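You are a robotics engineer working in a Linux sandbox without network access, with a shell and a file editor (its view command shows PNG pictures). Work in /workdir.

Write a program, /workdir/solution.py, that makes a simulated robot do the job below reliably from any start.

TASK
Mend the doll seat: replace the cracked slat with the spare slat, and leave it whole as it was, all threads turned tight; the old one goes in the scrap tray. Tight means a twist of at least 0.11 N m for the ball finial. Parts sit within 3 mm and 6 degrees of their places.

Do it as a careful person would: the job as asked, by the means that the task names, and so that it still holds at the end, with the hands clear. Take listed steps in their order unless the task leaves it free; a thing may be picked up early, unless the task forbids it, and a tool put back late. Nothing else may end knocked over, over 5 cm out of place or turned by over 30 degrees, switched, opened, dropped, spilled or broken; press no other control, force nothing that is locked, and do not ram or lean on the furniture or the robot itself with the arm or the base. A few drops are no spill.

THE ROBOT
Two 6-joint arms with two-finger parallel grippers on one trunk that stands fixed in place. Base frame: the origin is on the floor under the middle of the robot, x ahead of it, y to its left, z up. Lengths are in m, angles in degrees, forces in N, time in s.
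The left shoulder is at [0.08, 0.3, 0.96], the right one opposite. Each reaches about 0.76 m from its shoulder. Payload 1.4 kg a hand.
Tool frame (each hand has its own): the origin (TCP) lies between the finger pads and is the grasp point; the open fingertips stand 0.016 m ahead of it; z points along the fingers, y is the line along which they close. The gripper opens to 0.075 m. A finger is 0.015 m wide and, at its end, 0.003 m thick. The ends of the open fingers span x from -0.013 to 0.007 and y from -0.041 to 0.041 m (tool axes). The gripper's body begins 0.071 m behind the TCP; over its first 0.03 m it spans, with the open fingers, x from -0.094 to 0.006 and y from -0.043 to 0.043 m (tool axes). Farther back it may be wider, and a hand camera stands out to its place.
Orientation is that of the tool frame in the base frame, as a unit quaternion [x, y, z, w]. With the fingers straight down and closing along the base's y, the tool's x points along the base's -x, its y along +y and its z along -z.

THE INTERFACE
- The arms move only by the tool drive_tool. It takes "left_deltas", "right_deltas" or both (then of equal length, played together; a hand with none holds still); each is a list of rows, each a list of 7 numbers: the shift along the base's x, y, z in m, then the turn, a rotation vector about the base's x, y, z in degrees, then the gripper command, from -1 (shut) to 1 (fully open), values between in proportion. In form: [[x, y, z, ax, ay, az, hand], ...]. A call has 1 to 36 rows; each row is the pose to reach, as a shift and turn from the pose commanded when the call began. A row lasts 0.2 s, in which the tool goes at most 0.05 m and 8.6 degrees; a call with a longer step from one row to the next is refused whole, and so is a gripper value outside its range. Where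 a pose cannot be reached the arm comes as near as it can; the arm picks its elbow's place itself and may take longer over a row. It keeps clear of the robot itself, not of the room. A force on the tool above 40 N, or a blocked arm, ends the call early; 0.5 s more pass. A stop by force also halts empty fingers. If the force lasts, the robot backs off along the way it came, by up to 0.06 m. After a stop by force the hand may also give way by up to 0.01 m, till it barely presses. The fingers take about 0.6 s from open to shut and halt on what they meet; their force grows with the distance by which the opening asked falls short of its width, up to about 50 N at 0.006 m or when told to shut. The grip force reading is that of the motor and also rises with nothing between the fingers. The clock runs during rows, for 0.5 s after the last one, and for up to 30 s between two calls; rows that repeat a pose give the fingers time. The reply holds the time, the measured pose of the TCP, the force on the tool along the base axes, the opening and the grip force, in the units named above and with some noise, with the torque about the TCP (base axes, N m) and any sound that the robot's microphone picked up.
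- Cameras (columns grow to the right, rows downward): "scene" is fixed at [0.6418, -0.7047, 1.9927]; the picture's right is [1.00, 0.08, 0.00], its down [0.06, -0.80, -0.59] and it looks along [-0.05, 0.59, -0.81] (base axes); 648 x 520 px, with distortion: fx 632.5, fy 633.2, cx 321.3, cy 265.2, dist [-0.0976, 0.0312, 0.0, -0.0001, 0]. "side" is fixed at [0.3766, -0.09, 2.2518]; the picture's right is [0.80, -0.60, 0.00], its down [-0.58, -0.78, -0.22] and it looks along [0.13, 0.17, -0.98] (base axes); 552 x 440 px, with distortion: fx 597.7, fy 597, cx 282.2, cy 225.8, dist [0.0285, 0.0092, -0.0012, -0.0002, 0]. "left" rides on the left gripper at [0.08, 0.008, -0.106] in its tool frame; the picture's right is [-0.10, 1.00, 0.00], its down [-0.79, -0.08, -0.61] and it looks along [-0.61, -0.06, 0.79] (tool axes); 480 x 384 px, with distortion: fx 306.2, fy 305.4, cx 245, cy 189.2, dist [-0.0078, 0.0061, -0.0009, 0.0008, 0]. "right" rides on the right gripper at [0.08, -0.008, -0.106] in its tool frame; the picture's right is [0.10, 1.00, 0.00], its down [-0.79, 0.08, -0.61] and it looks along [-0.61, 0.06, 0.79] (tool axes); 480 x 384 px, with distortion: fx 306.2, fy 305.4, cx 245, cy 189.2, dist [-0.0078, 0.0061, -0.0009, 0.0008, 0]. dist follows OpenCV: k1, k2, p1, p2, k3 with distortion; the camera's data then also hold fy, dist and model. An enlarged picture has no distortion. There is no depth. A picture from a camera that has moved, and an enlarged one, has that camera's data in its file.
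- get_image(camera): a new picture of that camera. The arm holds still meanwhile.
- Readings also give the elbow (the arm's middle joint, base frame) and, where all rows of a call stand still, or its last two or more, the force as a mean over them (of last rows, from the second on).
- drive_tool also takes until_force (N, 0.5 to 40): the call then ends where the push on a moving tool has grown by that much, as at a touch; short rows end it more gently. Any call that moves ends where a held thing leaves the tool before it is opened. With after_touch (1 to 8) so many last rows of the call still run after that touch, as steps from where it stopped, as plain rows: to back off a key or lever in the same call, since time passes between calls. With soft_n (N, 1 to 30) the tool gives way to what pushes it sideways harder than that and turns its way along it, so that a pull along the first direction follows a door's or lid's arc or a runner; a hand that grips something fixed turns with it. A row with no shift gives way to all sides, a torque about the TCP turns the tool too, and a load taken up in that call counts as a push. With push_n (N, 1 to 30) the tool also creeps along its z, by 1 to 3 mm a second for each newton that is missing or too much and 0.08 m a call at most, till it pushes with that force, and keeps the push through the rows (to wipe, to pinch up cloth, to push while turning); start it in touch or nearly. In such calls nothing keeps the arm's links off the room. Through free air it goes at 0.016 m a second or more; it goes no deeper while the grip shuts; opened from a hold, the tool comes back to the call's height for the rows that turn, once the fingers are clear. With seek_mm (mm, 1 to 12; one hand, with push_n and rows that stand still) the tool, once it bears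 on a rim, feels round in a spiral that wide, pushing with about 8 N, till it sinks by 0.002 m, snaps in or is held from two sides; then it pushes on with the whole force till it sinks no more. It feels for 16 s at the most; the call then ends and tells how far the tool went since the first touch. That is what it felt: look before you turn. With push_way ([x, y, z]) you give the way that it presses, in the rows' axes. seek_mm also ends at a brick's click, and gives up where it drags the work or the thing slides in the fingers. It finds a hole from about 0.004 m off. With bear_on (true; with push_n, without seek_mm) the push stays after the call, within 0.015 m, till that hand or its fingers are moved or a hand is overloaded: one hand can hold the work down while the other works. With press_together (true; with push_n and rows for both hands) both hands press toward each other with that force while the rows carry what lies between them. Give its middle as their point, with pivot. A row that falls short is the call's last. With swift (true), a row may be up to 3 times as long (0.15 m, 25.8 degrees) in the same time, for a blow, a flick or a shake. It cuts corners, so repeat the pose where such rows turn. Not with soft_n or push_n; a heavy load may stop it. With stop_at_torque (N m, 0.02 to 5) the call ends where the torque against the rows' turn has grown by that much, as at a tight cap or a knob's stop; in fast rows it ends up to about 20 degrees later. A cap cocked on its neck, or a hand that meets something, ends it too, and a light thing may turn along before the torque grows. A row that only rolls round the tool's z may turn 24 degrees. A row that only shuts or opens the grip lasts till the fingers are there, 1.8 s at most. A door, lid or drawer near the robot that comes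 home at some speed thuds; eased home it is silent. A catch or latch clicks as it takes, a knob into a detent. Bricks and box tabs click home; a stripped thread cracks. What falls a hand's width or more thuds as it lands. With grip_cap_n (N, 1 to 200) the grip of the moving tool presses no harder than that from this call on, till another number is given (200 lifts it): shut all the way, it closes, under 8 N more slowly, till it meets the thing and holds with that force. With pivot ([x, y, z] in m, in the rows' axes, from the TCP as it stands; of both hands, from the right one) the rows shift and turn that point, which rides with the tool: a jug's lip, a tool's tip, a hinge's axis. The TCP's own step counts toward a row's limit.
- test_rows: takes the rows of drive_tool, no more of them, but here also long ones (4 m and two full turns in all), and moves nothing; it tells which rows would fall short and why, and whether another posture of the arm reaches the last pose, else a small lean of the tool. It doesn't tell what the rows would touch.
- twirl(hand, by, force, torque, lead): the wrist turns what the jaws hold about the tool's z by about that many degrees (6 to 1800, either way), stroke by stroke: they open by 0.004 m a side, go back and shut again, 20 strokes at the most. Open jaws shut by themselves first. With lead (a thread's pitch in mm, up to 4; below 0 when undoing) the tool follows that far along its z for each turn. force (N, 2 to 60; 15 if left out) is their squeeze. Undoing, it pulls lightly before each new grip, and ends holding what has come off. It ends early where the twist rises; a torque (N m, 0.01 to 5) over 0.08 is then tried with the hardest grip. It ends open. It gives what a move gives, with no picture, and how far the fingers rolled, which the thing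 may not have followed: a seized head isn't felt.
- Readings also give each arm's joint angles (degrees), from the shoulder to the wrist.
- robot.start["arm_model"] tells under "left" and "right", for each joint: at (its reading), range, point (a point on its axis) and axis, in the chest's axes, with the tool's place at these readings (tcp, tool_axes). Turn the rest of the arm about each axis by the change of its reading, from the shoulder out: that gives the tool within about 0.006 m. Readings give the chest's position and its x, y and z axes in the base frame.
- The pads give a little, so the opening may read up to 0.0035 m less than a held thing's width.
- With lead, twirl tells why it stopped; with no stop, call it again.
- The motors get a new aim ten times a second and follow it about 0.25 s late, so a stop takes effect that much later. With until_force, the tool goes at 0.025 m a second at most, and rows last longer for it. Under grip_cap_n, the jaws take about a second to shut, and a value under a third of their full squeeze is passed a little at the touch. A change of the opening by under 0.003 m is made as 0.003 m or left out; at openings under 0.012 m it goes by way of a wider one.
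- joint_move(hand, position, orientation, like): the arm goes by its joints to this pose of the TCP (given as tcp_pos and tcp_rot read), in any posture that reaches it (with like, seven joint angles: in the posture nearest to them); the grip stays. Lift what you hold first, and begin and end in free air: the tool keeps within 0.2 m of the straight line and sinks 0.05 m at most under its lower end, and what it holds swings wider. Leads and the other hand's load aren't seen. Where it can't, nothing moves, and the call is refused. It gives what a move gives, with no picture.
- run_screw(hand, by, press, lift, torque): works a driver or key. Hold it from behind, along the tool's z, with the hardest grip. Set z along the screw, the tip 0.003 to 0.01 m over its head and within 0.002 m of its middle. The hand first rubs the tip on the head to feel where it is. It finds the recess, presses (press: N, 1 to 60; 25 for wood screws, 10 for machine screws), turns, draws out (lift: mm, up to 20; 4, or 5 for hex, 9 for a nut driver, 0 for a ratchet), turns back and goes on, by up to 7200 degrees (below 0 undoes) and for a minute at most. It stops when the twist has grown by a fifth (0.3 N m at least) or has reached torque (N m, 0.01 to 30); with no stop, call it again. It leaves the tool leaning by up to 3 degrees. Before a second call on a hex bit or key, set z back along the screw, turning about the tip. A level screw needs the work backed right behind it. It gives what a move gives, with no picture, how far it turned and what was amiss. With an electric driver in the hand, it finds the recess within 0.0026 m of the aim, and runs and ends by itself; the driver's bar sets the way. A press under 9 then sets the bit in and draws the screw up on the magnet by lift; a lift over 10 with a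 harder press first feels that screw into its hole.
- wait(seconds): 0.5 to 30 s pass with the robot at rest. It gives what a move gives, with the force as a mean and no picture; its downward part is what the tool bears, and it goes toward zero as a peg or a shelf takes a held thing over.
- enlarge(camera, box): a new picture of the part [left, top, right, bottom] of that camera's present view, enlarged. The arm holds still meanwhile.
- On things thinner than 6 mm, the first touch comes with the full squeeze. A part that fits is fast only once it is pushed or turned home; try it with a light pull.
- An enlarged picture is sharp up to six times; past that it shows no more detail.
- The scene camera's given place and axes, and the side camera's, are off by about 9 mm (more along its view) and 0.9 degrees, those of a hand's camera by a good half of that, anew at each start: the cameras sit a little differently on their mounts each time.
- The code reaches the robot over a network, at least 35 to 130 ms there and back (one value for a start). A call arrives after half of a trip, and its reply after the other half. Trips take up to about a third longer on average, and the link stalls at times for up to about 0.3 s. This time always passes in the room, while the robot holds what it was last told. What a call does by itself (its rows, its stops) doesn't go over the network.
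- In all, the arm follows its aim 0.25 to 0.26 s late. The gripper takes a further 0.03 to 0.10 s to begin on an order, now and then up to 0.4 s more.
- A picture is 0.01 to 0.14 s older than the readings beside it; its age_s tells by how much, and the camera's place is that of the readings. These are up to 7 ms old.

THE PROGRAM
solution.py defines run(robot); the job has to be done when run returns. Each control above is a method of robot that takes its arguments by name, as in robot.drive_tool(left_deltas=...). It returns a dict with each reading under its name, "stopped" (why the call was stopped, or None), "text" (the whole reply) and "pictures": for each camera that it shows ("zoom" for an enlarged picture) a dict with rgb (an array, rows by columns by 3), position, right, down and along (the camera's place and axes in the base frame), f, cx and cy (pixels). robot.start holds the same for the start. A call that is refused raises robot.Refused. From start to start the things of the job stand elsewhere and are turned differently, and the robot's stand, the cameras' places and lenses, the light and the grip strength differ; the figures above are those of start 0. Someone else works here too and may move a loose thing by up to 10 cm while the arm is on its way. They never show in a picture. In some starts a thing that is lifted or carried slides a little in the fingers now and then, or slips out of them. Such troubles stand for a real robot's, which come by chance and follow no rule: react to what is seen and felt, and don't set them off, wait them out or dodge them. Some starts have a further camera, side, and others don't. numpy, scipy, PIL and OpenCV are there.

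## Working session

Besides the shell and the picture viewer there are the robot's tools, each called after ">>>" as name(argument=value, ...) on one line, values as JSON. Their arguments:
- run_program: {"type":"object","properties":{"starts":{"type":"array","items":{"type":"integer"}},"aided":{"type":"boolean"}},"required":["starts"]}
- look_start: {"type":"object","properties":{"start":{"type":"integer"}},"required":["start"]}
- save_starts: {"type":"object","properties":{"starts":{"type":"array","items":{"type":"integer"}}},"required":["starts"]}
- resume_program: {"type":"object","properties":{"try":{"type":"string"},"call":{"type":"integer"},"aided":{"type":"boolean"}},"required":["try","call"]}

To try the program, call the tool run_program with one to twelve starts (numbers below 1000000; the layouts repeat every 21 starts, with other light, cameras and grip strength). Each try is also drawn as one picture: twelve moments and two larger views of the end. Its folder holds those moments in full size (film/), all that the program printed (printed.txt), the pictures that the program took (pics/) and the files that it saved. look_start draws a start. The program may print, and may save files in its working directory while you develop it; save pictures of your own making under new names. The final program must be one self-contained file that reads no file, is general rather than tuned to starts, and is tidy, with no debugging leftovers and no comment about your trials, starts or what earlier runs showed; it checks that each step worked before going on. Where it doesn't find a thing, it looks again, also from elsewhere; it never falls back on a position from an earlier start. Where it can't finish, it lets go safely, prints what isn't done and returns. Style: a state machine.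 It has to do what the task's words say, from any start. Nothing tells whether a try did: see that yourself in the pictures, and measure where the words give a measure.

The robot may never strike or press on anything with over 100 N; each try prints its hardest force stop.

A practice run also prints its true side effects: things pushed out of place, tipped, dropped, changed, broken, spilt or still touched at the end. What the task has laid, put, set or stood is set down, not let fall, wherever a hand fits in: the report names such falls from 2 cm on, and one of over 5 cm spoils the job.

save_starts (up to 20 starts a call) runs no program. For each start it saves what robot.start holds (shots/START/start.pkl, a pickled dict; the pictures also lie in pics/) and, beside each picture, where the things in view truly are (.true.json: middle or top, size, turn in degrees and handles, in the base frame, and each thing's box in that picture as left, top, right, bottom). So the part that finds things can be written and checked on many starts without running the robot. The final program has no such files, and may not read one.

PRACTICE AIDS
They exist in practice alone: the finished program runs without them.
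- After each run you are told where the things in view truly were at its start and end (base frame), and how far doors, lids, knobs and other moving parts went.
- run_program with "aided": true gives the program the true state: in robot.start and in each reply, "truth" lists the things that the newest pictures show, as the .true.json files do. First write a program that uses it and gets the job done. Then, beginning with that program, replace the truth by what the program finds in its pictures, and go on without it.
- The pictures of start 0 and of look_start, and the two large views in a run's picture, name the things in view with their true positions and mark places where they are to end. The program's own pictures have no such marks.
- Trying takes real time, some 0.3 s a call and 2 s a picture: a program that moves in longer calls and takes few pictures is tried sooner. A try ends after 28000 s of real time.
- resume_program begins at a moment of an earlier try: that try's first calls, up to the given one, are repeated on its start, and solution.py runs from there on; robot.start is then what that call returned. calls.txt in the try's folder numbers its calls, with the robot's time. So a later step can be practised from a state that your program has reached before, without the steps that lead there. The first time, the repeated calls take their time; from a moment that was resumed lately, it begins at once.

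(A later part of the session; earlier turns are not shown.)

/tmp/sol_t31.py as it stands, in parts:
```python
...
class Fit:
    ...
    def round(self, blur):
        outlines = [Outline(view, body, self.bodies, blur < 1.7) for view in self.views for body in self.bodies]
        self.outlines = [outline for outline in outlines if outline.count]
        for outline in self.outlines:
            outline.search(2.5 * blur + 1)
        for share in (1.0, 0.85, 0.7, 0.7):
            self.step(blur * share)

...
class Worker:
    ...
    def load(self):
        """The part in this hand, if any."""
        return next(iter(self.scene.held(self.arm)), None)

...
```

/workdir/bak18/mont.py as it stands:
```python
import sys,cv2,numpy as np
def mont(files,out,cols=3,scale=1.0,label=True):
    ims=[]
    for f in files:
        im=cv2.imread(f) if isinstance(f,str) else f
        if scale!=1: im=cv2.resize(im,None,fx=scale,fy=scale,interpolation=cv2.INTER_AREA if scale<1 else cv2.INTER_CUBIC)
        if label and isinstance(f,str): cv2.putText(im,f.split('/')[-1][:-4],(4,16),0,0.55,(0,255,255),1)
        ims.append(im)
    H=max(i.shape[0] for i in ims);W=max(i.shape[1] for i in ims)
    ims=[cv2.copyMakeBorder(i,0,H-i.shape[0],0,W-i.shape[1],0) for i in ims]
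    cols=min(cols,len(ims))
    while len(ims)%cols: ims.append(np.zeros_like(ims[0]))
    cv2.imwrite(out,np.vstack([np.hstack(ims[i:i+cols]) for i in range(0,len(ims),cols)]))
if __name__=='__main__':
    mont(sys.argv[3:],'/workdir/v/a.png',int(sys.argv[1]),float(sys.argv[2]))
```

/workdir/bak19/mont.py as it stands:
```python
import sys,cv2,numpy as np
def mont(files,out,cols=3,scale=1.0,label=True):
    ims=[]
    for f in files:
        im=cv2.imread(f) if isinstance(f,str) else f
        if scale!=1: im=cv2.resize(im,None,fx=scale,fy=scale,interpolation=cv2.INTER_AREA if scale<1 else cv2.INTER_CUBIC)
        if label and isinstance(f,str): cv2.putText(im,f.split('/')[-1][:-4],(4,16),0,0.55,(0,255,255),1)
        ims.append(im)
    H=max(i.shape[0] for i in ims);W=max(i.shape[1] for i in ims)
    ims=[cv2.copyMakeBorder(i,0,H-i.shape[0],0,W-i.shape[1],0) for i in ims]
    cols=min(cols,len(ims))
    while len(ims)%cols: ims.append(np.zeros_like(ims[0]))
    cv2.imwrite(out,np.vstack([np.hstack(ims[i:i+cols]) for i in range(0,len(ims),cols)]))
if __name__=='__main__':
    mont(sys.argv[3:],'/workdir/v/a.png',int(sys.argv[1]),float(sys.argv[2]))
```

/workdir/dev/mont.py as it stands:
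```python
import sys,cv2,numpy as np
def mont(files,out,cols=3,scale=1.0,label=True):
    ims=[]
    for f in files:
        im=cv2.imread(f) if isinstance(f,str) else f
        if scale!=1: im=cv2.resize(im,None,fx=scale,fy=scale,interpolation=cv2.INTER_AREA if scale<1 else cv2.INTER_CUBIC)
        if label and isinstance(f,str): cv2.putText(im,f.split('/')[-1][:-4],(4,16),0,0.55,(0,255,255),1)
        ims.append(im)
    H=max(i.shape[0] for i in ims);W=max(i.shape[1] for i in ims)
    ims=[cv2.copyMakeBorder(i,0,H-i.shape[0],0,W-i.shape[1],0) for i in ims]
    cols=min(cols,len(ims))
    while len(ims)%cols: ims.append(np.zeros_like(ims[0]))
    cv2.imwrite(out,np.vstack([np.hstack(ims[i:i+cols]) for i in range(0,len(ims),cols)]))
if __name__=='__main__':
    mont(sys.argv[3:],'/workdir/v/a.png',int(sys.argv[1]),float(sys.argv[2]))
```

>>> run_program(starts=[103,105,111,112,113,114,115,116,117,118,119,120])

```text
start 103: the program ran to its end; ended at 2421 s after 1621 calls; force stops 0; side effects: none; picture: runs/081_start103/film.png
truly, at the start (base frame, m): doll seat frame middle [0.513, 0.309, 0.815], turned 12.0 degrees; spare slat middle [0.216, 0.444, 0.746], turned -63.0 degrees; back slat middle [0.501, 0.367, 0.835], turned 12.0 degrees; back slat middle [0.501, 0.367, 0.869], turned 12.0 degrees; top rail middle [0.501, 0.367, 0.903], turned 12.0 degrees; ball finial middle [0.43, 0.352, 0.916], turned 12.0 degrees; ball finial middle [0.571, 0.382, 0.916], turned 12.0 degrees; cracked slat middle [0.501, 0.367, 0.801], turned 12.0 degrees; scrap top [0.61, -0.006, 0.724], turned -46.0 degrees; slat stand middle [0.243, 0.457, 0.73], turned -63.0 degrees; glue bottle middle [0.28, 0.945, 1.106], turned -45.0 degrees; scrap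 tray middle [0.61, -0.006, 0.737], turned -46.0 degrees
truly, at the end (base frame, m): doll seat frame middle [0.508, 0.33, 0.815], turned 9.0 degrees; spare slat middle [0.499, 0.388, 0.801], turned -171.0 degrees; back slat middle [0.499, 0.388, 0.835], turned 9.0 degrees; back slat middle [0.499, 0.389, 0.869], turned 9.0 degrees; top rail middle [0.5, 0.388, 0.903], turned -171.0 degrees; ball finial middle [0.428, 0.378, 0.916], turned 114.0 degrees; ball finial middle [0.57, 0.4, 0.916], turned -56.0 degrees; cracked slat middle [0.633, -0.018, 0.728], turned 108.0 degrees; scrap top [0.611, -0.006, 0.724], turned -46.0 degrees; slat stand middle [0.243, 0.457, 0.73], turned -63.0 degrees; glue bottle middle [0.28, 0.945, 1.106], turned -45.0 degrees
fetch: the top rail is not to be seen
Done: the seat is mended.

start 105: the program ran to its end; ended at 2534 s after 1690 calls; force stops 0; side effects: none; picture: runs/081_start105/film.png
truly, at the start (base frame, m): doll seat frame middle [0.509, 0.222, 0.815], turned 30.0 degrees; spare slat middle [0.203, 0.344, 0.746], turned -63.0 degrees; back slat middle [0.479, 0.273, 0.835], turned 30.0 degrees; back slat middle [0.479, 0.273, 0.869], turned 30.0 degrees; top rail middle [0.479, 0.273, 0.903], turned 30.0 degrees; ball finial middle [0.417, 0.237, 0.916], turned 30.0 degrees; ball finial middle [0.542, 0.309, 0.916], turned 30.0 degrees; cracked slat middle [0.479, 0.273, 0.801], turned 30.0 degrees; scrap top [0.683, -0.094, 0.724], turned -41.0 degrees; slat stand middle [0.23, 0.358, 0.73], turned -63.0 degrees; scrap tray middle [0.683, -0.094, 0.737], turned -41.0 degrees
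truly, at the end (base frame, m): doll seat frame middle [0.523, 0.238, 0.815], turned 38.0 degrees; spare slat middle [0.487, 0.284, 0.801], turned 38.0 degrees; back slat middle [0.486, 0.284, 0.835], turned 39.0 degrees; back slat middle [0.486, 0.284, 0.869], turned 38.0 degrees; top rail middle [0.486, 0.283, 0.903], turned 38.0 degrees; ball finial middle [0.43, 0.239, 0.916], turned 164.0 degrees; ball finial middle [0.543, 0.329, 0.916], turned -23.0 degrees; cracked slat middle [0.681, -0.088, 0.728], turned -66.0 degrees; scrap top [0.687, -0.093, 0.724], turned -41.0 degrees; slat stand middle [0.231, 0.358, 0.73], turned -63.0 degrees; glue bottle middle [0.28, 0.874, 1.106], turned -45.0 degrees
fit: the left arm was stopped: stopped in row 6 (left hand): the held thing left the tool; the commanded pose is now the measured one
Done: the seat is mended.

start 111: the program ran to its end; ended at 2451 s after 1625 calls; force stops 0; side effects: none; picture: runs/081_start111/film.png
truly, at the start (base frame, m): doll seat frame middle [0.484, 0.177, 0.815], turned 4.0 degrees; spare slat middle [0.235, 0.44, 0.746], turned -61.0 degrees; back slat middle [0.48, 0.236, 0.835], turned 4.0 degrees; back slat middle [0.48, 0.236, 0.869], turned 4.0 degrees; top rail middle [0.48, 0.236, 0.903], turned 4.0 degrees; ball finial middle [0.408, 0.231, 0.916], turned 4.0 degrees; ball finial middle [0.552, 0.241, 0.916], turned 4.0 degrees; cracked slat middle [0.48, 0.236, 0.801], turned 4.0 degrees; scrap top [0.676, -0.037, 0.724], turned -77.0 degrees; slat stand middle [0.262, 0.455, 0.73], turned -61.0 degrees; scrap tray middle [0.676, -0.037, 0.737], turned -77.0 degrees
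truly, at the end (base frame, m): doll seat frame middle [0.482, 0.197, 0.815], turned 5.0 degrees; spare slat middle [0.476, 0.255, 0.801], turned 5.0 degrees; back slat middle [0.476, 0.256, 0.835], turned 6.0 degrees; back slat middle [0.475, 0.256, 0.869], turned 6.0 degrees; top rail middle [0.475, 0.255, 0.903], turned -175.0 degrees; ball finial middle [0.404, 0.249, 0.916], turned 98.0 degrees; ball finial middle [0.548, 0.263, 0.916], turned 58.0 degrees; cracked slat middle [0.692, -0.046, 0.728], turned 99.0 degrees; scrap top [0.676, -0.038, 0.724], turned -77.0 degrees; slat stand middle [0.262, 0.455, 0.73], turned -60.0 degrees; glue bottle middle [0.28, 0.945, 1.106], turned -45.0 degrees
fetch: the top rail is not to be seen
Done: the seat is mended.

start 112: the program ran to its end; ended at 2409 s after 1631 calls; force stops 0; side effects: none; picture: runs/081_start112/film.png
truly, at the start (base frame, m): doll seat frame middle [0.445, 0.078, 0.815], turned -17.0 degrees; spare slat middle [0.194, 0.344, 0.746], turned -53.0 degrees; back slat middle [0.463, 0.134, 0.835], turned -17.0 degrees; back slat middle [0.463, 0.134, 0.869], turned -17.0 degrees; top rail middle [0.463, 0.134, 0.903], turned -17.0 degrees; ball finial middle [0.394, 0.156, 0.916], turned -17.0 degrees; ball finial middle [0.532, 0.113, 0.916], turned -17.0 degrees; cracked slat middle [0.463, 0.134, 0.801], turned -17.0 degrees; scrap top [0.646, -0.096, 0.724], turned -84.0 degrees; slat stand middle [0.218, 0.362, 0.73], turned -53.0 degrees; scrap tray middle [0.646, -0.096, 0.737], turned -84.0 degrees
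truly, at the end (base frame, m): doll seat frame middle [0.454, 0.088, 0.815], turned -22.0 degrees; spare slat middle [0.477, 0.142, 0.801], turned -22.0 degrees; back slat middle [0.476, 0.143, 0.835], turned -22.0 degrees; back slat middle [0.476, 0.143, 0.869], turned -22.0 degrees; top rail middle [0.476, 0.142, 0.903], turned -22.0 degrees; ball finial middle [0.409, 0.169, 0.916], turned 78.0 degrees; ball finial middle [0.543, 0.116, 0.916], turned 27.0 degrees; cracked slat middle [0.654, -0.12, 0.728], turned 121.0 degrees; scrap top [0.645, -0.096, 0.724], turned -84.0 degrees; slat stand middle [0.219, 0.363, 0.73], turned -53.0 degrees; scrap tray middle [0.645, -0.096, 0.737], turned -84.0 degrees
Done: the seat is mended.

start 113: the program ran to its end; ended at 2122 s after 1334 calls; force stops 0; side effects: none; picture: runs/081_start113/film.png
truly, at the start (base frame, m): doll seat frame middle [0.371, 0.044, 0.815], turned -8.0 degrees; spare slat middle [0.217, 0.318, 0.746], turned -47.0 degrees; back slat middle [0.379, 0.103, 0.835], turned -8.0 degrees; back slat middle [0.379, 0.103, 0.869], turned -8.0 degrees; top rail middle [0.379, 0.103, 0.903], turned -8.0 degrees; ball finial middle [0.308, 0.113, 0.916], turned -8.0 degrees; ball finial middle [0.451, 0.092, 0.916], turned -8.0 degrees; cracked slat middle [0.379, 0.103, 0.801], turned -8.0 degrees; scrap top [0.601, -0.12, 0.724], turned -50.0 degrees; slat stand middle [0.239, 0.339, 0.73], turned -47.0 degrees; scrap tray middle [0.601, -0.12, 0.737], turned -50.0 degrees
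truly, at the end (base frame, m): doll seat frame middle [0.377, 0.049, 0.815], turned -10.0 degrees; spare slat middle [0.388, 0.106, 0.801], turned -10.0 degrees; back slat middle [0.388, 0.107, 0.835], turned -10.0 degrees; back slat middle [0.387, 0.107, 0.869], turned -10.0 degrees; top rail middle [0.387, 0.107, 0.903], turned -10.0 degrees; ball finial middle [0.316, 0.119, 0.916], turned 94.0 degrees; ball finial middle [0.458, 0.095, 0.916], turned 80.0 degrees; cracked slat middle [0.627, -0.148, 0.757], turned 117.0 degrees; scrap top [0.598, -0.123, 0.724], turned -50.0 degrees; slat stand middle [0.239, 0.339, 0.73], turned -47.0 degrees; scrap tray middle [0.598, -0.123, 0.737], turned -50.0 degrees
Done: the seat is mended.

start 114: the program ran to its end; ended at 2094 s after 1328 calls; force stops 0; side effects: none; picture: runs/081_start114/film.png
truly, at the start (base frame, m): doll seat frame middle [0.404, 0.051, 0.815], turned -10.0 degrees; spare slat middle [0.196, 0.278, 0.746], turned -32.0 degrees; back slat middle [0.414, 0.109, 0.835], turned -10.0 degrees; back slat middle [0.414, 0.109, 0.869], turned -10.0 degrees; top rail middle [0.414, 0.109, 0.903], turned -10.0 degrees; ball finial middle [0.343, 0.121, 0.916], turned -10.0 degrees; ball finial middle [0.485, 0.096, 0.916], turned -10.0 degrees; cracked slat middle [0.414, 0.109, 0.801], turned -10.0 degrees; scrap top [0.622, -0.154, 0.724], turned -61.0 degrees; slat stand middle [0.212, 0.304, 0.73], turned -32.0 degrees; scrap tray middle [0.622, -0.154, 0.737], turned -61.0 degrees
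truly, at the end (base frame, m): doll seat frame middle [0.409, 0.063, 0.815], turned -12.0 degrees; spare slat middle [0.421, 0.12, 0.801], turned -12.0 degrees; back slat middle [0.421, 0.12, 0.835], turned -12.0 degrees; back slat middle [0.422, 0.121, 0.869], turned -12.0 degrees; top rail middle [0.42, 0.12, 0.903], turned -12.0 degrees; ball finial middle [0.35, 0.135, 0.916], turned 78.0 degrees; ball finial middle [0.491, 0.106, 0.916], turned 58.0 degrees; cracked slat middle [0.624, -0.154, 0.741], turned -92.0 degrees; scrap top [0.622, -0.154, 0.724], turned -61.0 degrees; slat stand middle [0.212, 0.304, 0.73], turned -32.0 degrees; scrap tray middle [0.622, -0.154, 0.737], turned -61.0 degrees
Done: the seat is mended.

start 115: the program ran to its end; ended at 2572 s after 1818 calls; force stops 0; side effects: none; picture: runs/081_start115/film.png
truly, at the start (base frame, m): doll seat frame middle [0.393, 0.081, 0.815], turned -80.0 degrees; spare slat middle [0.201, 0.386, 0.746], turned -48.0 degrees; back slat middle [0.451, 0.091, 0.835], turned -80.0 degrees; back slat middle [0.451, 0.091, 0.869], turned -80.0 degrees; top rail middle [0.451, 0.091, 0.903], turned -80.0 degrees; ball finial middle [0.438, 0.162, 0.916], turned -80.0 degrees; ball finial middle [0.464, 0.021, 0.916], turned -80.0 degrees; cracked slat middle [0.451, 0.091, 0.801], turned -80.0 degrees; scrap top [0.671, -0.062, 0.724], turned -37.0 degrees; slat stand middle [0.224, 0.406, 0.73], turned -48.0 degrees; scrap tray middle [0.671, -0.062, 0.737], turned -37.0 degrees
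truly, at the end (base frame, m): doll seat frame middle [0.412, 0.069, 0.815], turned -76.0 degrees; spare slat middle [0.469, 0.082, 0.801], turned -76.0 degrees; back slat middle [0.469, 0.083, 0.835], turned -76.0 degrees; back slat middle [0.469, 0.083, 0.869], turned -76.0 degrees; top rail middle [0.469, 0.083, 0.903], turned -76.0 degrees; ball finial middle [0.452, 0.153, 0.916], turned -10.0 degrees; ball finial middle [0.487, 0.013, 0.916], turned 17.0 degrees; cracked slat middle [0.668, -0.074, 0.728], turned 100.0 degrees; scrap top [0.67, -0.062, 0.724], turned -37.0 degrees; slat stand middle [0.225, 0.407, 0.73], turned -47.0 degrees
Done: the seat is mended.

start 116: the program ran to its end; ended at 2673 s after 1786 calls; force stops 0; side effects: none; picture: runs/081_start116/film.png
truly, at the start (base frame, m): doll seat frame middle [0.436, 0.141, 0.815], turned -60.0 degrees; spare slat middle [0.209, 0.38, 0.746], turned -54.0 degrees; back slat middle [0.487, 0.171, 0.835], turned -60.0 degrees; back slat middle [0.487, 0.171, 0.869], turned -60.0 degrees; top rail middle [0.487, 0.171, 0.903], turned -60.0 degrees; ball finial middle [0.451, 0.233, 0.916], turned -60.0 degrees; ball finial middle [0.524, 0.109, 0.916], turned -60.0 degrees; cracked slat middle [0.487, 0.171, 0.801], turned -60.0 degrees; scrap top [0.664, -0.035, 0.724], turned -7.0 degrees; slat stand middle [0.233, 0.398, 0.73], turned -54.0 degrees; scrap tray middle [0.664, -0.035, 0.737], turned -7.0 degrees
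truly, at the end (base frame, m): doll seat frame middle [0.434, 0.145, 0.815], turned -62.0 degrees; spare slat middle [0.486, 0.172, 0.801], turned -62.0 degrees; back slat middle [0.486, 0.172, 0.835], turned -63.0 degrees; back slat middle [0.486, 0.172, 0.869], turned -62.0 degrees; top rail middle [0.487, 0.172, 0.903], turned -63.0 degrees; ball finial middle [0.453, 0.236, 0.916], turned 11.0 degrees; ball finial middle [0.519, 0.108, 0.916], turned 126.0 degrees; cracked slat middle [0.68, -0.043, 0.728], turned 112.0 degrees; scrap top [0.664, -0.035, 0.724], turned -7.0 degrees; slat stand middle [0.234, 0.398, 0.73], turned -54.0 degrees; glue bottle middle [0.28, 0.945, 1.106], turned -45.0 degrees
fetch: the left finial is not to be seen
Done: the seat is mended.

start 117: the program ran to its end; ended at 2591 s after 1726 calls; force stops 0; side effects: none; picture: runs/081_start117/film.png
truly, at the start (base frame, m): doll seat frame middle [0.456, 0.121, 0.815], turned -70.0 degrees; spare slat middle [0.311, 0.411, 0.746], turned -58.0 degrees; back slat middle [0.512, 0.141, 0.835], turned -70.0 degrees; back slat middle [0.512, 0.141, 0.869], turned -70.0 degrees; top rail middle [0.512, 0.141, 0.903], turned -70.0 degrees; ball finial middle [0.487, 0.209, 0.916], turned -70.0 degrees; ball finial middle [0.537, 0.073, 0.916], turned -70.0 degrees; cracked slat middle [0.512, 0.141, 0.801], turned -70.0 degrees; scrap top [0.715, 0.013, 0.724], turned -45.0 degrees; slat stand middle [0.336, 0.427, 0.73], turned -58.0 degrees
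truly, at the end (base frame, m): doll seat frame middle [0.463, 0.122, 0.815], turned -61.0 degrees; spare slat middle [0.515, 0.15, 0.801], turned -61.0 degrees; back slat middle [0.515, 0.15, 0.835], turned -60.0 degrees; back slat middle [0.514, 0.15, 0.869], turned -61.0 degrees; top rail middle [0.514, 0.15, 0.903], turned -61.0 degrees; ball finial middle [0.479, 0.213, 0.916], turned 36.0 degrees; ball finial middle [0.55, 0.088, 0.916], turned 177.0 degrees; cracked slat middle [0.739, 0.015, 0.728], turned 110.0 degrees; scrap top [0.708, 0.01, 0.724], turned -42.0 degrees; slat stand middle [0.337, 0.427, 0.73], turned -58.0 degrees
Done: the seat is mended.

start 118: the program ran to its end; ended at 2387 s after 1680 calls; force stops 0; side effects: none; picture: runs/081_start118/film.png
truly, at the start (base frame, m): doll seat frame middle [0.411, 0.13, 0.815], turned -63.0 degrees; spare slat middle [0.21, 0.308, 0.746], turned -60.0 degrees; back slat middle [0.464, 0.157, 0.835], turned -63.0 degrees; back slat middle [0.464, 0.157, 0.869], turned -63.0 degrees; top rail middle [0.464, 0.157, 0.903], turned -63.0 degrees; ball finial middle [0.431, 0.221, 0.916], turned -63.0 degrees; ball finial middle [0.497, 0.094, 0.916], turned -63.0 degrees; cracked slat middle [0.464, 0.157, 0.801], turned -63.0 degrees; scrap top [0.632, -0.151, 0.724], turned -40.0 degrees; slat stand middle [0.236, 0.323, 0.73], turned -60.0 degrees; scrap tray middle [0.632, -0.151, 0.737], turned -40.0 degrees
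truly, at the end (base frame, m): doll seat frame middle [0.422, 0.135, 0.815], turned -64.0 degrees; spare slat middle [0.475, 0.16, 0.801], turned -64.0 degrees; back slat middle [0.475, 0.16, 0.835], turned -64.0 degrees; back slat middle [0.475, 0.16, 0.869], turned -64.0 degrees; top rail middle [0.475, 0.16, 0.903], turned -65.0 degrees; ball finial middle [0.444, 0.226, 0.916], turned 33.0 degrees; ball finial middle [0.506, 0.096, 0.916], turned -18.0 degrees; cracked slat middle [0.635, -0.179, 0.741], turned 117.0 degrees; scrap top [0.628, -0.154, 0.724], turned -40.0 degrees; glue bottle middle [0.28, 0.803, 1.106], turned -45.0 degrees; slat stand middle [0.237, 0.324, 0.73], turned -59.0 degrees; scrap tray middle [0.628, -0.154, 0.737], turned -40.0 degrees
Done: the seat is mended.

start 119: the program ran to its end; ended at 2224 s after 1430 calls; force stops 0; side effects: none; picture: runs/081_start119/film.png
truly, at the start (base frame, m): doll seat frame middle [0.436, 0.119, 0.815], turned -87.0 degrees; spare slat middle [0.27, 0.366, 0.746], turned -61.0 degrees; back slat middle [0.495, 0.122, 0.835], turned -87.0 degrees; back slat middle [0.495, 0.122, 0.869], turned -87.0 degrees; top rail middle [0.495, 0.122, 0.903], turned -87.0 degrees; ball finial middle [0.492, 0.194, 0.916], turned -87.0 degrees; ball finial middle [0.498, 0.05, 0.916], turned -87.0 degrees; cracked slat middle [0.495, 0.122, 0.801], turned -87.0 degrees; scrap top [0.691, -0.104, 0.724], turned -23.0 degrees; slat stand middle [0.296, 0.381, 0.73], turned -61.0 degrees; scrap tray middle [0.691, -0.104, 0.737], turned -23.0 degrees
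truly, at the end (base frame, m): doll seat frame middle [0.428, 0.106, 0.815], turned -73.0 degrees; spare slat middle [0.484, 0.123, 0.801], turned -73.0 degrees; back slat middle [0.484, 0.123, 0.835], turned -73.0 degrees; back slat middle [0.484, 0.123, 0.869], turned -73.0 degrees; top rail middle [0.483, 0.123, 0.903], turned -73.0 degrees; ball finial middle [0.463, 0.192, 0.916], turned -20.0 degrees; ball finial middle [0.505, 0.055, 0.916], turned -35.0 degrees; cracked slat middle [0.697, -0.105, 0.728], turned 103.0 degrees; scrap top [0.691, -0.104, 0.724], turned -23.0 degrees; slat stand middle [0.297, 0.381, 0.73], turned -61.0 degrees
Done: the seat is mended.

start 120: the program ran to its end; ended at 2322 s after 1485 calls; force stops 0; side effects: none; picture: runs/081_start120/film.png
truly, at the start (base frame, m): doll seat frame middle [0.485, 0.122, 0.815], turned -7.0 degrees; spare slat middle [0.275, 0.286, 0.746], turned -52.0 degrees; back slat middle [0.493, 0.18, 0.835], turned -7.0 degrees; back slat middle [0.493, 0.18, 0.869], turned -7.0 degrees; top rail middle [0.493, 0.18, 0.903], turned -7.0 degrees; ball finial middle [0.421, 0.189, 0.916], turned -7.0 degrees; ball finial middle [0.564, 0.171, 0.916], turned -7.0 degrees; cracked slat middle [0.493, 0.18, 0.801], turned -7.0 degrees; scrap top [0.76, -0.163, 0.724], turned -45.0 degrees; slat stand middle [0.298, 0.304, 0.73], turned -52.0 degrees; scrap tray middle [0.76, -0.163, 0.737], turned -45.0 degrees
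truly, at the end (base frame, m): doll seat frame middle [0.489, 0.128, 0.815], turned -10.0 degrees; spare slat middle [0.499, 0.186, 0.801], turned -10.0 degrees; back slat middle [0.499, 0.186, 0.835], turned -9.0 degrees; back slat middle [0.498, 0.186, 0.869], turned -10.0 degrees; top rail middle [0.498, 0.186, 0.903], turned -10.0 degrees; ball finial middle [0.428, 0.198, 0.916], turned 94.0 degrees; ball finial middle [0.57, 0.174, 0.916], turned 55.0 degrees; cracked slat middle [0.779, -0.168, 0.728], turned 104.0 degrees; scrap top [0.761, -0.162, 0.724], turned -45.0 degrees; slat stand middle [0.3, 0.306, 0.73], turned -52.0 degrees
Done: the seat is mended.
```

```bash
cd /workdir; ls runs | tail -15; cmp solution.py bak19/final.py && echo same; wc -l solution.py; cat runs/081_start113/printed.txt | tail -40
```

```text
079_start105
079_start109
080_start103
081_start103
081_start105
081_start111
081_start112
081_start113
081_start114
081_start115
081_start116
081_start117
081_start118
081_start119
081_start120
same
2692 solution.py
Done: the seat is mended.
```

View /workdir/runs/081_start113/film.png

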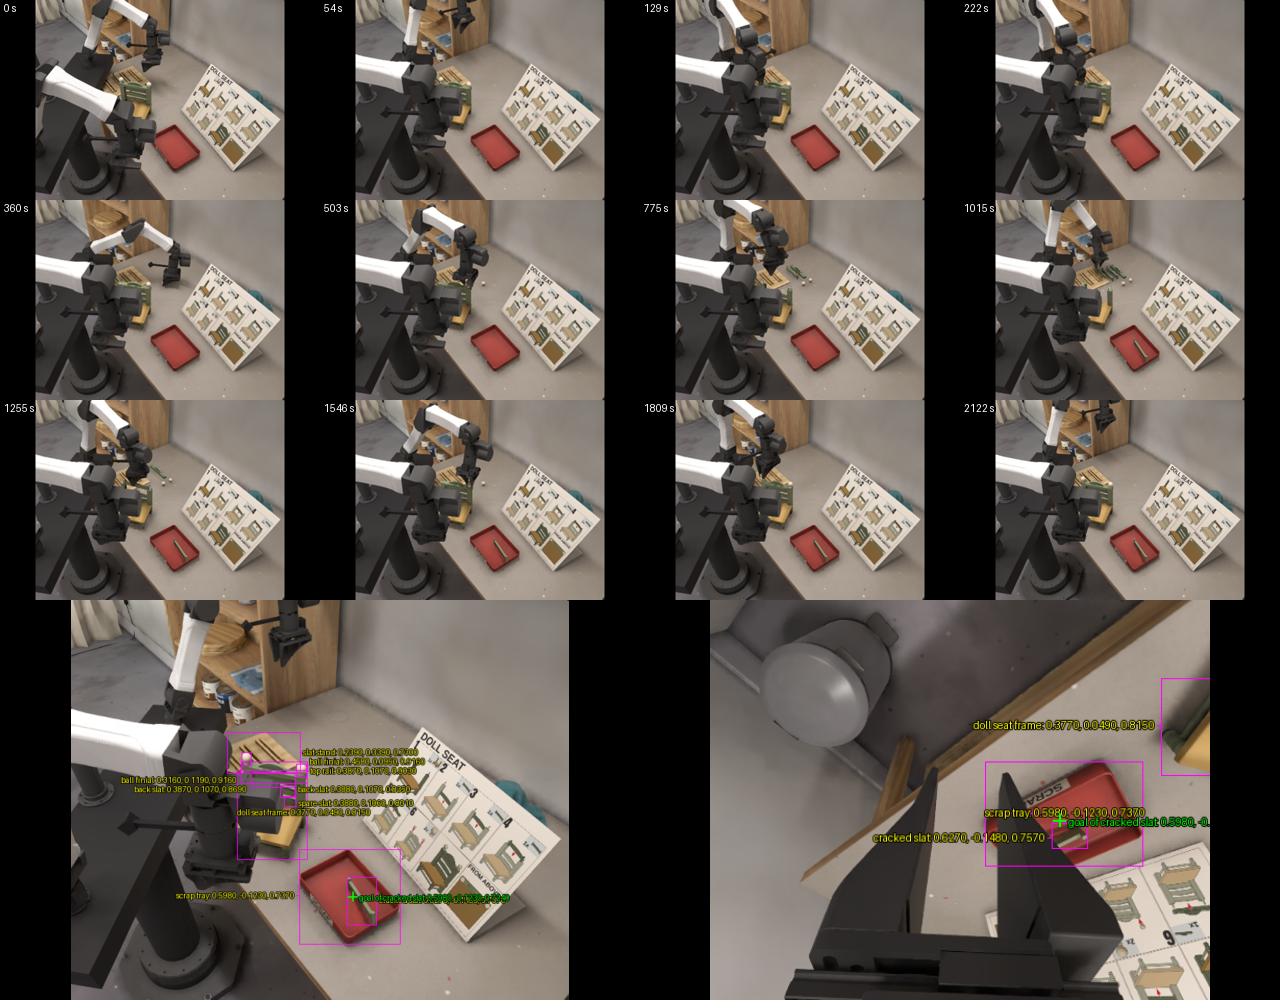

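```bash
cd /workdir; ls runs/081_start113 runs/081_start113/film; grep -n "def lay_in_tray" -A75 dev/p6_work.py
```

```text
runs/081_start113:
calls.txt
film
film.png
pics
printed.txt
solution.py

runs/081_start113/film:
00_0s.png
01_54s.png
02_129s.png
03_222s.png
04_360s.png
05_503s.png
06_775s.png
07_1015s.png
08_1255s.png
09_1546s.png
10_1809s.png
11_2122s.png
488:    def lay_in_tray(self, slat):
489-        """Set the slat in the hand down in the tray, whichever way up it is held."""
490-        arm, scene, tray = self.arm, self.scene, self.scene.tray
491-        rests = np.eye(4), UPSIDE_DOWN, slat.kind.lying, slat.kind.lying @ turn(z=180)
492-        rest = max(rests, key=lambda frame: tilt(frame @ slat.grip))
493-
494-        def tool(place, height):
495-            return self.leaned(self.tool_for(slat, tray.world @ place), TABLE + height)
496-
497-        def room(place):
498-            try:
499-                space = scene.clearance(tool(place, 0.016), slat.width(slat.grip) + MARGIN, [(slat, slat.grip)])
500-                in_view = arm.sees(tool(place, 0.05), tray.world[:3, 3])
501-            except Trouble:
502-                return -1.0
503-            return min(space, 0.012) + 0.008 * in_view - 0.1 * np.linalg.norm(place[:2, 3])
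504-
505-        out = turn(z=azimuth(arm, tray.world[:3, 3]) - heading(tray.world))
506-        spots = product((0, 0.02), (-0.015, 0, 0.015), (-105, -90, -75, -30, 0, 30, 75, 90, 105, 150, 180, 210))
507-        place = max((out @ shift(-back, side) @ turn(z=yaw) @ rest for back, side, yaw in spots), key=room)
508-        note("tray place", mmdeg(gap(rest, place)), room(place))  # dev
509-        self.travel(lambda: tool(place, 0.05), tray)
510-        self.measure(slat)
511-        arm.move(tool(place, 0.012), speed=0.04)
512-        arm.touch_down()
513-        self.look()
514-        tr(arm.link, "crack")  # dev
515-        x, y, z = carry(inverse(tray.world) @ slat.world, [0, 0, 0.017])
516-        if abs(x) > 0.06 or abs(y) > 0.05 or z > 0.04:
517-            raise Trouble(f"the {slat.name} is not down in the tray")
518-        arm.set_opening(arm.opening + MARGIN + 4 * MM)
519-        slat.hang(SCRAPPED, None, None)
520-        arm.move(arm.tool @ shift(z=-0.015), self.leaned(raised(arm.tool @ shift(z=-0.03), 0.05)), speed=0.05)
521-
522-    def take_over(self, part, grip):
523-        """Grip the part that the other hand holds out."""
524-        arm, self.focus = self.arm, part
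525-        arm.set_opening(part.width(grip) + 2 * MARGIN)
526-        self.fly(part.world @ grip @ shift(z=-0.08))
527-        self.look(blur=24.0)
528-        for distance in (0.04, 0.0):
529-            arm.move(part.world @ grip @ shift(z=-distance), speed=0.05)
530-            self.look()
531-        self.align(arm.body, lambda: part.world @ grip, 3 * MM, rise=2.5 * MM)
532-        self.clasp(part, grip)
533-        self.look()
534-        self.hold(part)
535-        self.square_up(part, grip)
536-
537-    def withdraw(self):
538-        """Open the empty hand a little more, back it off whatever it is near and take it to its rest."""
539-        arm = self.arm
540-        arm.set_opening(arm.opening + MARGIN * (1.0 if tilt(arm.tool) > 130 else 1.8))
541-        arm.move(self.leaned(arm.tool @ shift(z=-0.06)), speed=0.06)
542-        self.rest()
543-
544-    def slide_seat(self, place):
545-        """Take the seat by its top rail and slide it to this place."""
546-        arm, scene, rail = self.arm, self.scene, self.scene.rail
547-        frames = [rail.world, place @ rail.home]
548-        grips = [grip for grip in SEAT_GRIPS if self.suits(rail, grip, frames[:1])]
549-        if not grips:
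550-            raise Trouble("the seat is out of reach")
551-        self.close_on(rail, max(grips, key=lambda grip: min(EASY, self.reach(grip, frames))))
552-        riding = inverse(arm.tool) @ scene.seat.world
553-        arm.move(raised(place @ inverse(riding), 1 * MM), speed=0.02)
554-        arm.relax()
555-        now = arm.tool @ riding
556-        scene.seat.place(on_table(*now[:2, 3], heading(now)), sigma=scene.seat.sigma)
557-        self.let_go(rail, scene.put_home)
558-        tr(arm.link, "frame")  # dev
559-
560-    # ---- looking the seat over
561-
562-    def face_seat(self, choice):
563-        """Look at the seat's back from one of the sides that the arm reaches; gives the fit with an enlargement."""
```

```bash
cd /workdir; cat dev/pm.py; cat dev/pos.py; grep -n "tray" dev/p*.py dev/dims.py | head -100
```

```text
# pm.py run cols calls...  raw pictures of a clean run (a-b = all picture calls in range)
import sys,cv2,glob;sys.path.insert(0,'/workdir/dev')
from mont import mont
run=sys.argv[1]
L=[l.split() for l in open(f'/workdir/runs/{run}/calls.txt')];C=[int(l[0]) for l in L if l[-1] in('get_image','enlarge')]
P=sorted((f for f in glob.glob(f'/workdir/runs/{run}/pics/*.png') if not f.split('/')[-1].startswith('000')),key=lambda f:int(f.split('/')[-1].split('_')[0]))
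print(len(C),len(P))
ims=[]
for a in sys.argv[3:]:
    lo,hi=map(int,(a+'-'+a).split('-')[:2]) if '-' not in a else map(int,a.split('-'))
    for n in C:
        if lo<=n<=hi:
            i=cv2.resize(cv2.imread(P[C.index(n)]),(480,384))[:300].copy();cv2.putText(i,str(n),(4,16),0,.55,(0,255,255),1);ims.append(i)
mont(ims,'/workdir/v/a.png',int(sys.argv[2]))
import glob,json,sys
run=sys.argv[1]
L=[l.split() for l in open(f'/workdir/runs/{run}/calls.txt')];C=[int(l[0]) for l in L if l[-1] in('get_image','enlarge')]
P=sorted((f for f in glob.glob(f'/workdir/runs/{run}/pics/*.png') if not f.split('/')[-1].startswith('000')),key=lambda f:int(f.split('/')[-1].split('_')[0]))
o=[]
for n,f in zip(C,P):
    if int(sys.argv[2])<n<int(sys.argv[3]) and 'zoom' not in f:
        d=json.load(open(f[:-3]+'json'));o.append(f"{n}:{round(d['position'][1]*100)},{round(d['position'][2]*1e2)}")
print(' '.join(o))
dev/p1_geom.py:1:"""Mend the doll seat: swap the cracked slat for the spare, and put the cracked one in the scrap tray.
dev/p5_scene.py:120:        self.last_seen, self.stray = np.zeros(2), np.inf
dev/p5_scene.py:124:        return np.linalg.norm(points[..., :2] - self.last_seen, axis=-1) < self.stray
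dev/p5_scene.py:187:        self.tray = Thing("scrap tray", TRAY, on_table(0, 0), spread(3, 3, 0.1, 0.1, 0.1, 1.5))
dev/p5_scene.py:203:        return [thing for thing in (self.seat, self.stand, self.tray, *self.parts)
dev/p5_scene.py:208:        return [thing for thing in (self.stand, self.seat, self.tray, *self.parts) if not thing.known]
dev/p5_scene.py:249:            thing.stray += 0.07
dev/p5_scene.py:255:        thing.known, thing.last_seen, thing.stray = False, thing.world[:2, 3], 0.2
dev/p5_scene.py:449:        """Search these pictures for the seat, the stand or the tray; tells whether it is there."""
dev/p5_scene.py:516:        roots, sightings = [thing for thing in (self.seat, self.stand, self.tray) if thing.known], []
dev/p6_work.py:316:            if clearance([Body(place, FRAME)], [scene.stand, scene.tray]) < 0.015 and place is not seat:
dev/p6_work.py:478:        """Put the part down beside the stand, or in the tray, by touch alone."""
dev/p6_work.py:480:        spot = carry(scene.stand.world, [0, 0.2, 0]) if arm.side == "left" else scene.tray.world[:3, 3]
dev/p6_work.py:488:    def lay_in_tray(self, slat):
dev/p6_work.py:489:        """Set the slat in the hand down in the tray, whichever way up it is held."""
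dev/p6_work.py:490:        arm, scene, tray = self.arm, self.scene, self.scene.tray
dev/p6_work.py:495:            return self.leaned(self.tool_for(slat, tray.world @ place), TABLE + height)
dev/p6_work.py:500:                in_view = arm.sees(tool(place, 0.05), tray.world[:3, 3])
dev/p6_work.py:505:        out = turn(z=azimuth(arm, tray.world[:3, 3]) - heading(tray.world))
dev/p6_work.py:508:        note("tray place", mmdeg(gap(rest, place)), room(place))  # dev
dev/p6_work.py:509:        self.travel(lambda: tool(place, 0.05), tray)
dev/p6_work.py:515:        x, y, z = carry(inverse(tray.world) @ slat.world, [0, 0, 0.017])
dev/p6_work.py:517:            raise Trouble(f"the {slat.name} is not down in the tray")
dev/p7_job.py:129:        return (["the cracked slat is not in the scrap tray"] * (self.cracked.status != SCRAPPED)
dev/p7_job.py:149:        for thing, shots in ((scene.stand, left), (scene.seat, left), (scene.tray, right)):
dev/p7_job.py:160:            scene.spare.last_seen, scene.spare.stray = scene.stand.world[:2, 3], 0.16
dev/p7_job.py:268:        corners = self.scene.seat.world[:2, 3], self.scene.tray.world[:2, 3], (0.4, 0)
dev/p7_job.py:295:        """Set the cracked slat down in the tray."""
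dev/p7_job.py:296:        self.right.lay_in_tray(slat)
dev/dims.py:40:def scrap_tray():
dev/dims.py:41:    """The tray without its round corners; its label hides edges just as a hand does."""
dev/dims.py:57:FRAME, STAND, TRAY = seat_frame(), slat_stand(), scrap_tray()
```

```bash
cd /workdir; grep -n "right" runs/081_start113/calls.txt | awk 'NR>0' | head -120 | cut -c1-150; head -5 runs/081_start113/calls.txt; ls runs/081_start113/pics | grep right | grep png | tr '\n' ' '
```

```text
1 3.5 s drive_tool
2 4.3 s joint_move
3 4.4 s get_image
4 8.6 s drive_tool
5 9.4 s joint_move
000_right.png 028_right.png 032_right.png 035_right.png 039_right.png 042_right.png 507_right.png 509_right.png 511_right.png 513_right.png 515_right.png 522_right.png 524_right.png 529_right.png 535_right.png 537_right.png 538_right.png 547_right.png 
```

```bash
cd /workdir; python3 -c "
import cv2
i=cv2.imread('runs/081_start113/film/11_2122s.png');print(i.shape)
h,w=i.shape[:2]
c=i[int(h*.55):int(h*.92),int(w*.40):int(w*.72)]
cv2.imwrite('v/b.png',cv2.resize(c,None,fx=4,fy=4,interpolation=cv2.INTER_CUBIC))"; sed -n 1,70p dev/dims.py
```

```text
(400, 640, 3)

def seat_frame():
    """The seat without its loose parts. Origin: on the table between the posts; y points to the back."""
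    solids = [block((-82, 82), (-131, 13), (52, 64), WOOD, 1.0)]
    for side in (-1, 1):
        solids += [block((side * 66, side * 80), (-10.9, 10.9), (62, 166), GREEN),
                   block((side * 58.1, side * 80), (-10.9, 10.9), (0, 54), GREEN),
                   turned([(3, 165), (3, 189)], STEEL, x=side * 72, sides=12)]
        solids += [block((side * 58.1, side * 66), (lip * 4.6, lip * 10.9), (62, 166), GREEN) for lip in (-1, 1)]
    return solids


def top_rail():
    plan = (0, 11), (82, 11), (84, 9)
    halves = [Solid([(end * x, side * y, z) for x, y in plan for side in (-1, 1) for z in (0, 14)], GREEN)
              for end in (-1, 1)]
    crest = plate([(41.5 * x, 33 - 19 * x * x) for x in np.linspace(-1, 1, 13)], 4, GREEN)
    return [*halves, crest] + [turned([(3.6, 13.9), (3.6, 14.03)], HOLE, x=x) for x in (-72, 72)]


def back_slat():
    tabs = [block((side * 57.7, side * 65.5), (-4, 4), (0, 34), GREEN) for side in (-1, 1)]
    cuts = np.linspace(-1, 1, 7)
    return tabs + [plate([(57.7 * x, z) for x in ends for z in (8.7, 29.5 - 5.1 * x * x)], 4, GREEN)
                   for ends in zip(cuts, cuts[1:])]


def ball_finial():
    ball = [(11.95 * np.sin(a), 19.1 - 11.95 * np.cos(a)) for a in np.linspace(0.3, np.pi - 0.1, 12)]
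    profiles = ball, [(7.9, 0), (7.9, 4.4), (6, 5.9)], [(6, 4.4), (6, 10)]
    return [turned(profile, IVORY) for profile in profiles] + [turned([(3.3, -0.03), (3.3, 0.1)], HOLE, sides=12)]


def slat_stand():
    ridges = [block((-72, 72), (slot + side * 4.6, slot + side * 12.5), (8, 21), WOOD)
              for slot in (-90, -30, 30, 90) for side in (-1, 1)]
    return [block((-110, 110), (-140, 140), (0, 9), WOOD)] + ridges


def scrap_tray():
    """The tray without its round corners; its label hides edges just as a hand does."""
    solids = [block((-97, 97), (-72, 72), (0, 4), RED)]
    for side in (-1, 1):
        solids += [block((side * 97, side * 100), (-72, 72), (0, 35), RED),
                   block((-97, 97), (side * 72, side * 75), (0, 35), RED),
                   block((-55, 55), (side * 75, side * 75.3), (0, 30), HAND)]
    return solids


def finger(side):
    """One finger in tool axes, with its pad at y = 0."""
    sections = [(16.5, -6, 3.5), (-8, -25, 8), (-36, -49, 15.5), (-48, -68, 19), (-55, -95, 21), (-72, -95, 25)]
    rings = [[(x, side * y, z) for x in (back, 7) for y in (-0.3, thickness)] for z, back, thickness in sections]
    return [Solid(lower + upper, HAND) for lower, upper in zip(rings, rings[1:])]


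FRAME, STAND, TRAY = seat_frame(), slat_stand(), scrap_tray()
FINGERS = {side: finger(side) for side in (-1, 1)}
PALM = [block((-94, 9), (-45, 45), (-110, -64), HAND)]
WRIST = [block((9, 70), (-20, 20), (-130, -112), HAND), block((70, 106), (-27, 27), (-136, -97), HAND),
         turned([(32, -110), (32, -135)], HAND, x=-44, sides=8), turned([(62, -135), (62, -215)], HAND, x=-44, sides=8)]
FOREARM = [turned([(85, -130), (85, -215)], HAND, x=-44, sides=12)]
UNDER_SEAT = [block((-80, 80), (-129, 11), (0, 58), WOOD)]
TRUNK = [block((-100, 140), (-450, 450), (840, 920), HAND)]
OFF_TABLE = [block((-300, -170), (170, 600), (0, 500), UNKNOWN)]     # past the table's end, seen from the slat stand
```

View /workdir/v/b.png

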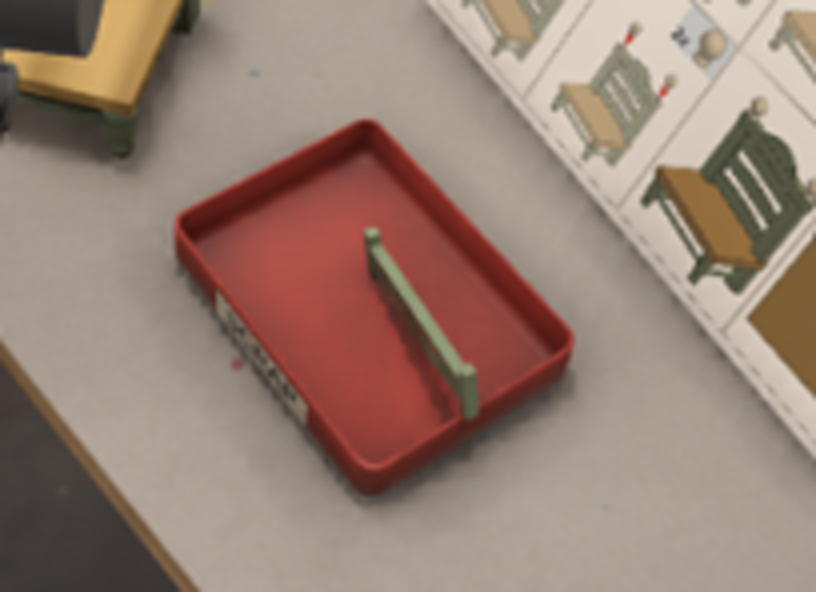

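```bash
cd /workdir; python3 - <<'E'
import sys,cv2,glob,json
sys.path.insert(0,'dev')
from mont import mont
run='081_start113'
L=[l.split() for l in open(f'runs/{run}/calls.txt')];C=[int(l[0]) for l in L if l[-1] in('get_image','enlarge')]
P=sorted((f for f in glob.glob(f'runs/{run}/pics/*.png') if not f.split('/')[-1].startswith('000')),key=lambda f:int(f.split('/')[-1].split('_')[0]))
ims=[]
for n,f in zip(C,P):
    k=int(f.split('/')[-1].split('_')[0])
    if 'right' in f and (k<50 or k>520):
        i=cv2.resize(cv2.imread(f),(480,384))[:300].copy();cv2.putText(i,f'{n} p{k}',(4,16),0,.55,(0,255,255),1);ims.append(i)
        print(n,k,[round(v,3) for v in json.load(open(f[:-3]+'json'))['position']])
mont(ims,'v/a.png',3)
E
cat dev/rc.py
```

```text
23 28 [0.38, -0.252, 1.091]
26 32 [0.347, -0.154, 1.086]
29 35 [0.323, -0.213, 1.102]
32 39 [0.365, -0.142, 1.096]
35 42 [0.391, -0.281, 1.101]
476 522 [0.419, -0.052, 1.089]
478 524 [0.419, -0.052, 1.089]
483 529 [0.419, -0.052, 1.09]
488 535 [0.633, -0.213, 1.054]
490 537 [0.641, -0.201, 0.863]
491 538 [0.641, -0.201, 0.863]
500 547 [0.649, -0.197, 0.809]
exec(open('/workdir/dev/rp.py').read())
class Fake:
    class Refused(Exception): pass
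    def __init__(s,n): s.start=pickle.load(open(f'/workdir/shots/{n}/start.pkl','rb'))
def dumpshots(*a): pass
def note(*a): print(*a)
class Clean:
    def __init__(s,run):
        s.run=run;s.j=Job(Fake(run.split('t')[-1]));s.m={w.arm.side:w.arm.mount.copy() for w in (s.j.left,s.j.right)}
        L=[l.split() for l in open(f'/workdir/runs/{run}/calls.txt')];s.C=[int(l[0]) for l in L if l[-1] in('get_image','enlarge')]
        s.P=sorted((f for f in glob.glob(f'/workdir/runs/{run}/pics/*.png') if not f.split('/')[-1].startswith('000')),key=lambda f:int(f.split('/')[-1].split('_')[0]))
    def shots(s,lo,hi,opening=.075):
        out=[]
        for n,f in zip(s.C,s.P):
            if lo<=n<=hi and 'zoom' not in f:
                side='left' if 'left' in f else 'right';arm=getattr(s.j,side).arm
                d=json.load(open(f[:-3]+'json'));d['rgb']=cv2.imread(f)[...,::-1].copy()
                out.append(Shot(arm,arm.chain.solve(camera_pose(d)@inverse(s.m[side])),opening,d))
        return out
    def first(s):
        S=s.shots(0,38);j=s.j
        for w in (j.left,j.right): w.tour=lambda v,w=w:[x for x in S if x.arm is w.arm];w.rest=lambda:None
        j.search(None)
```

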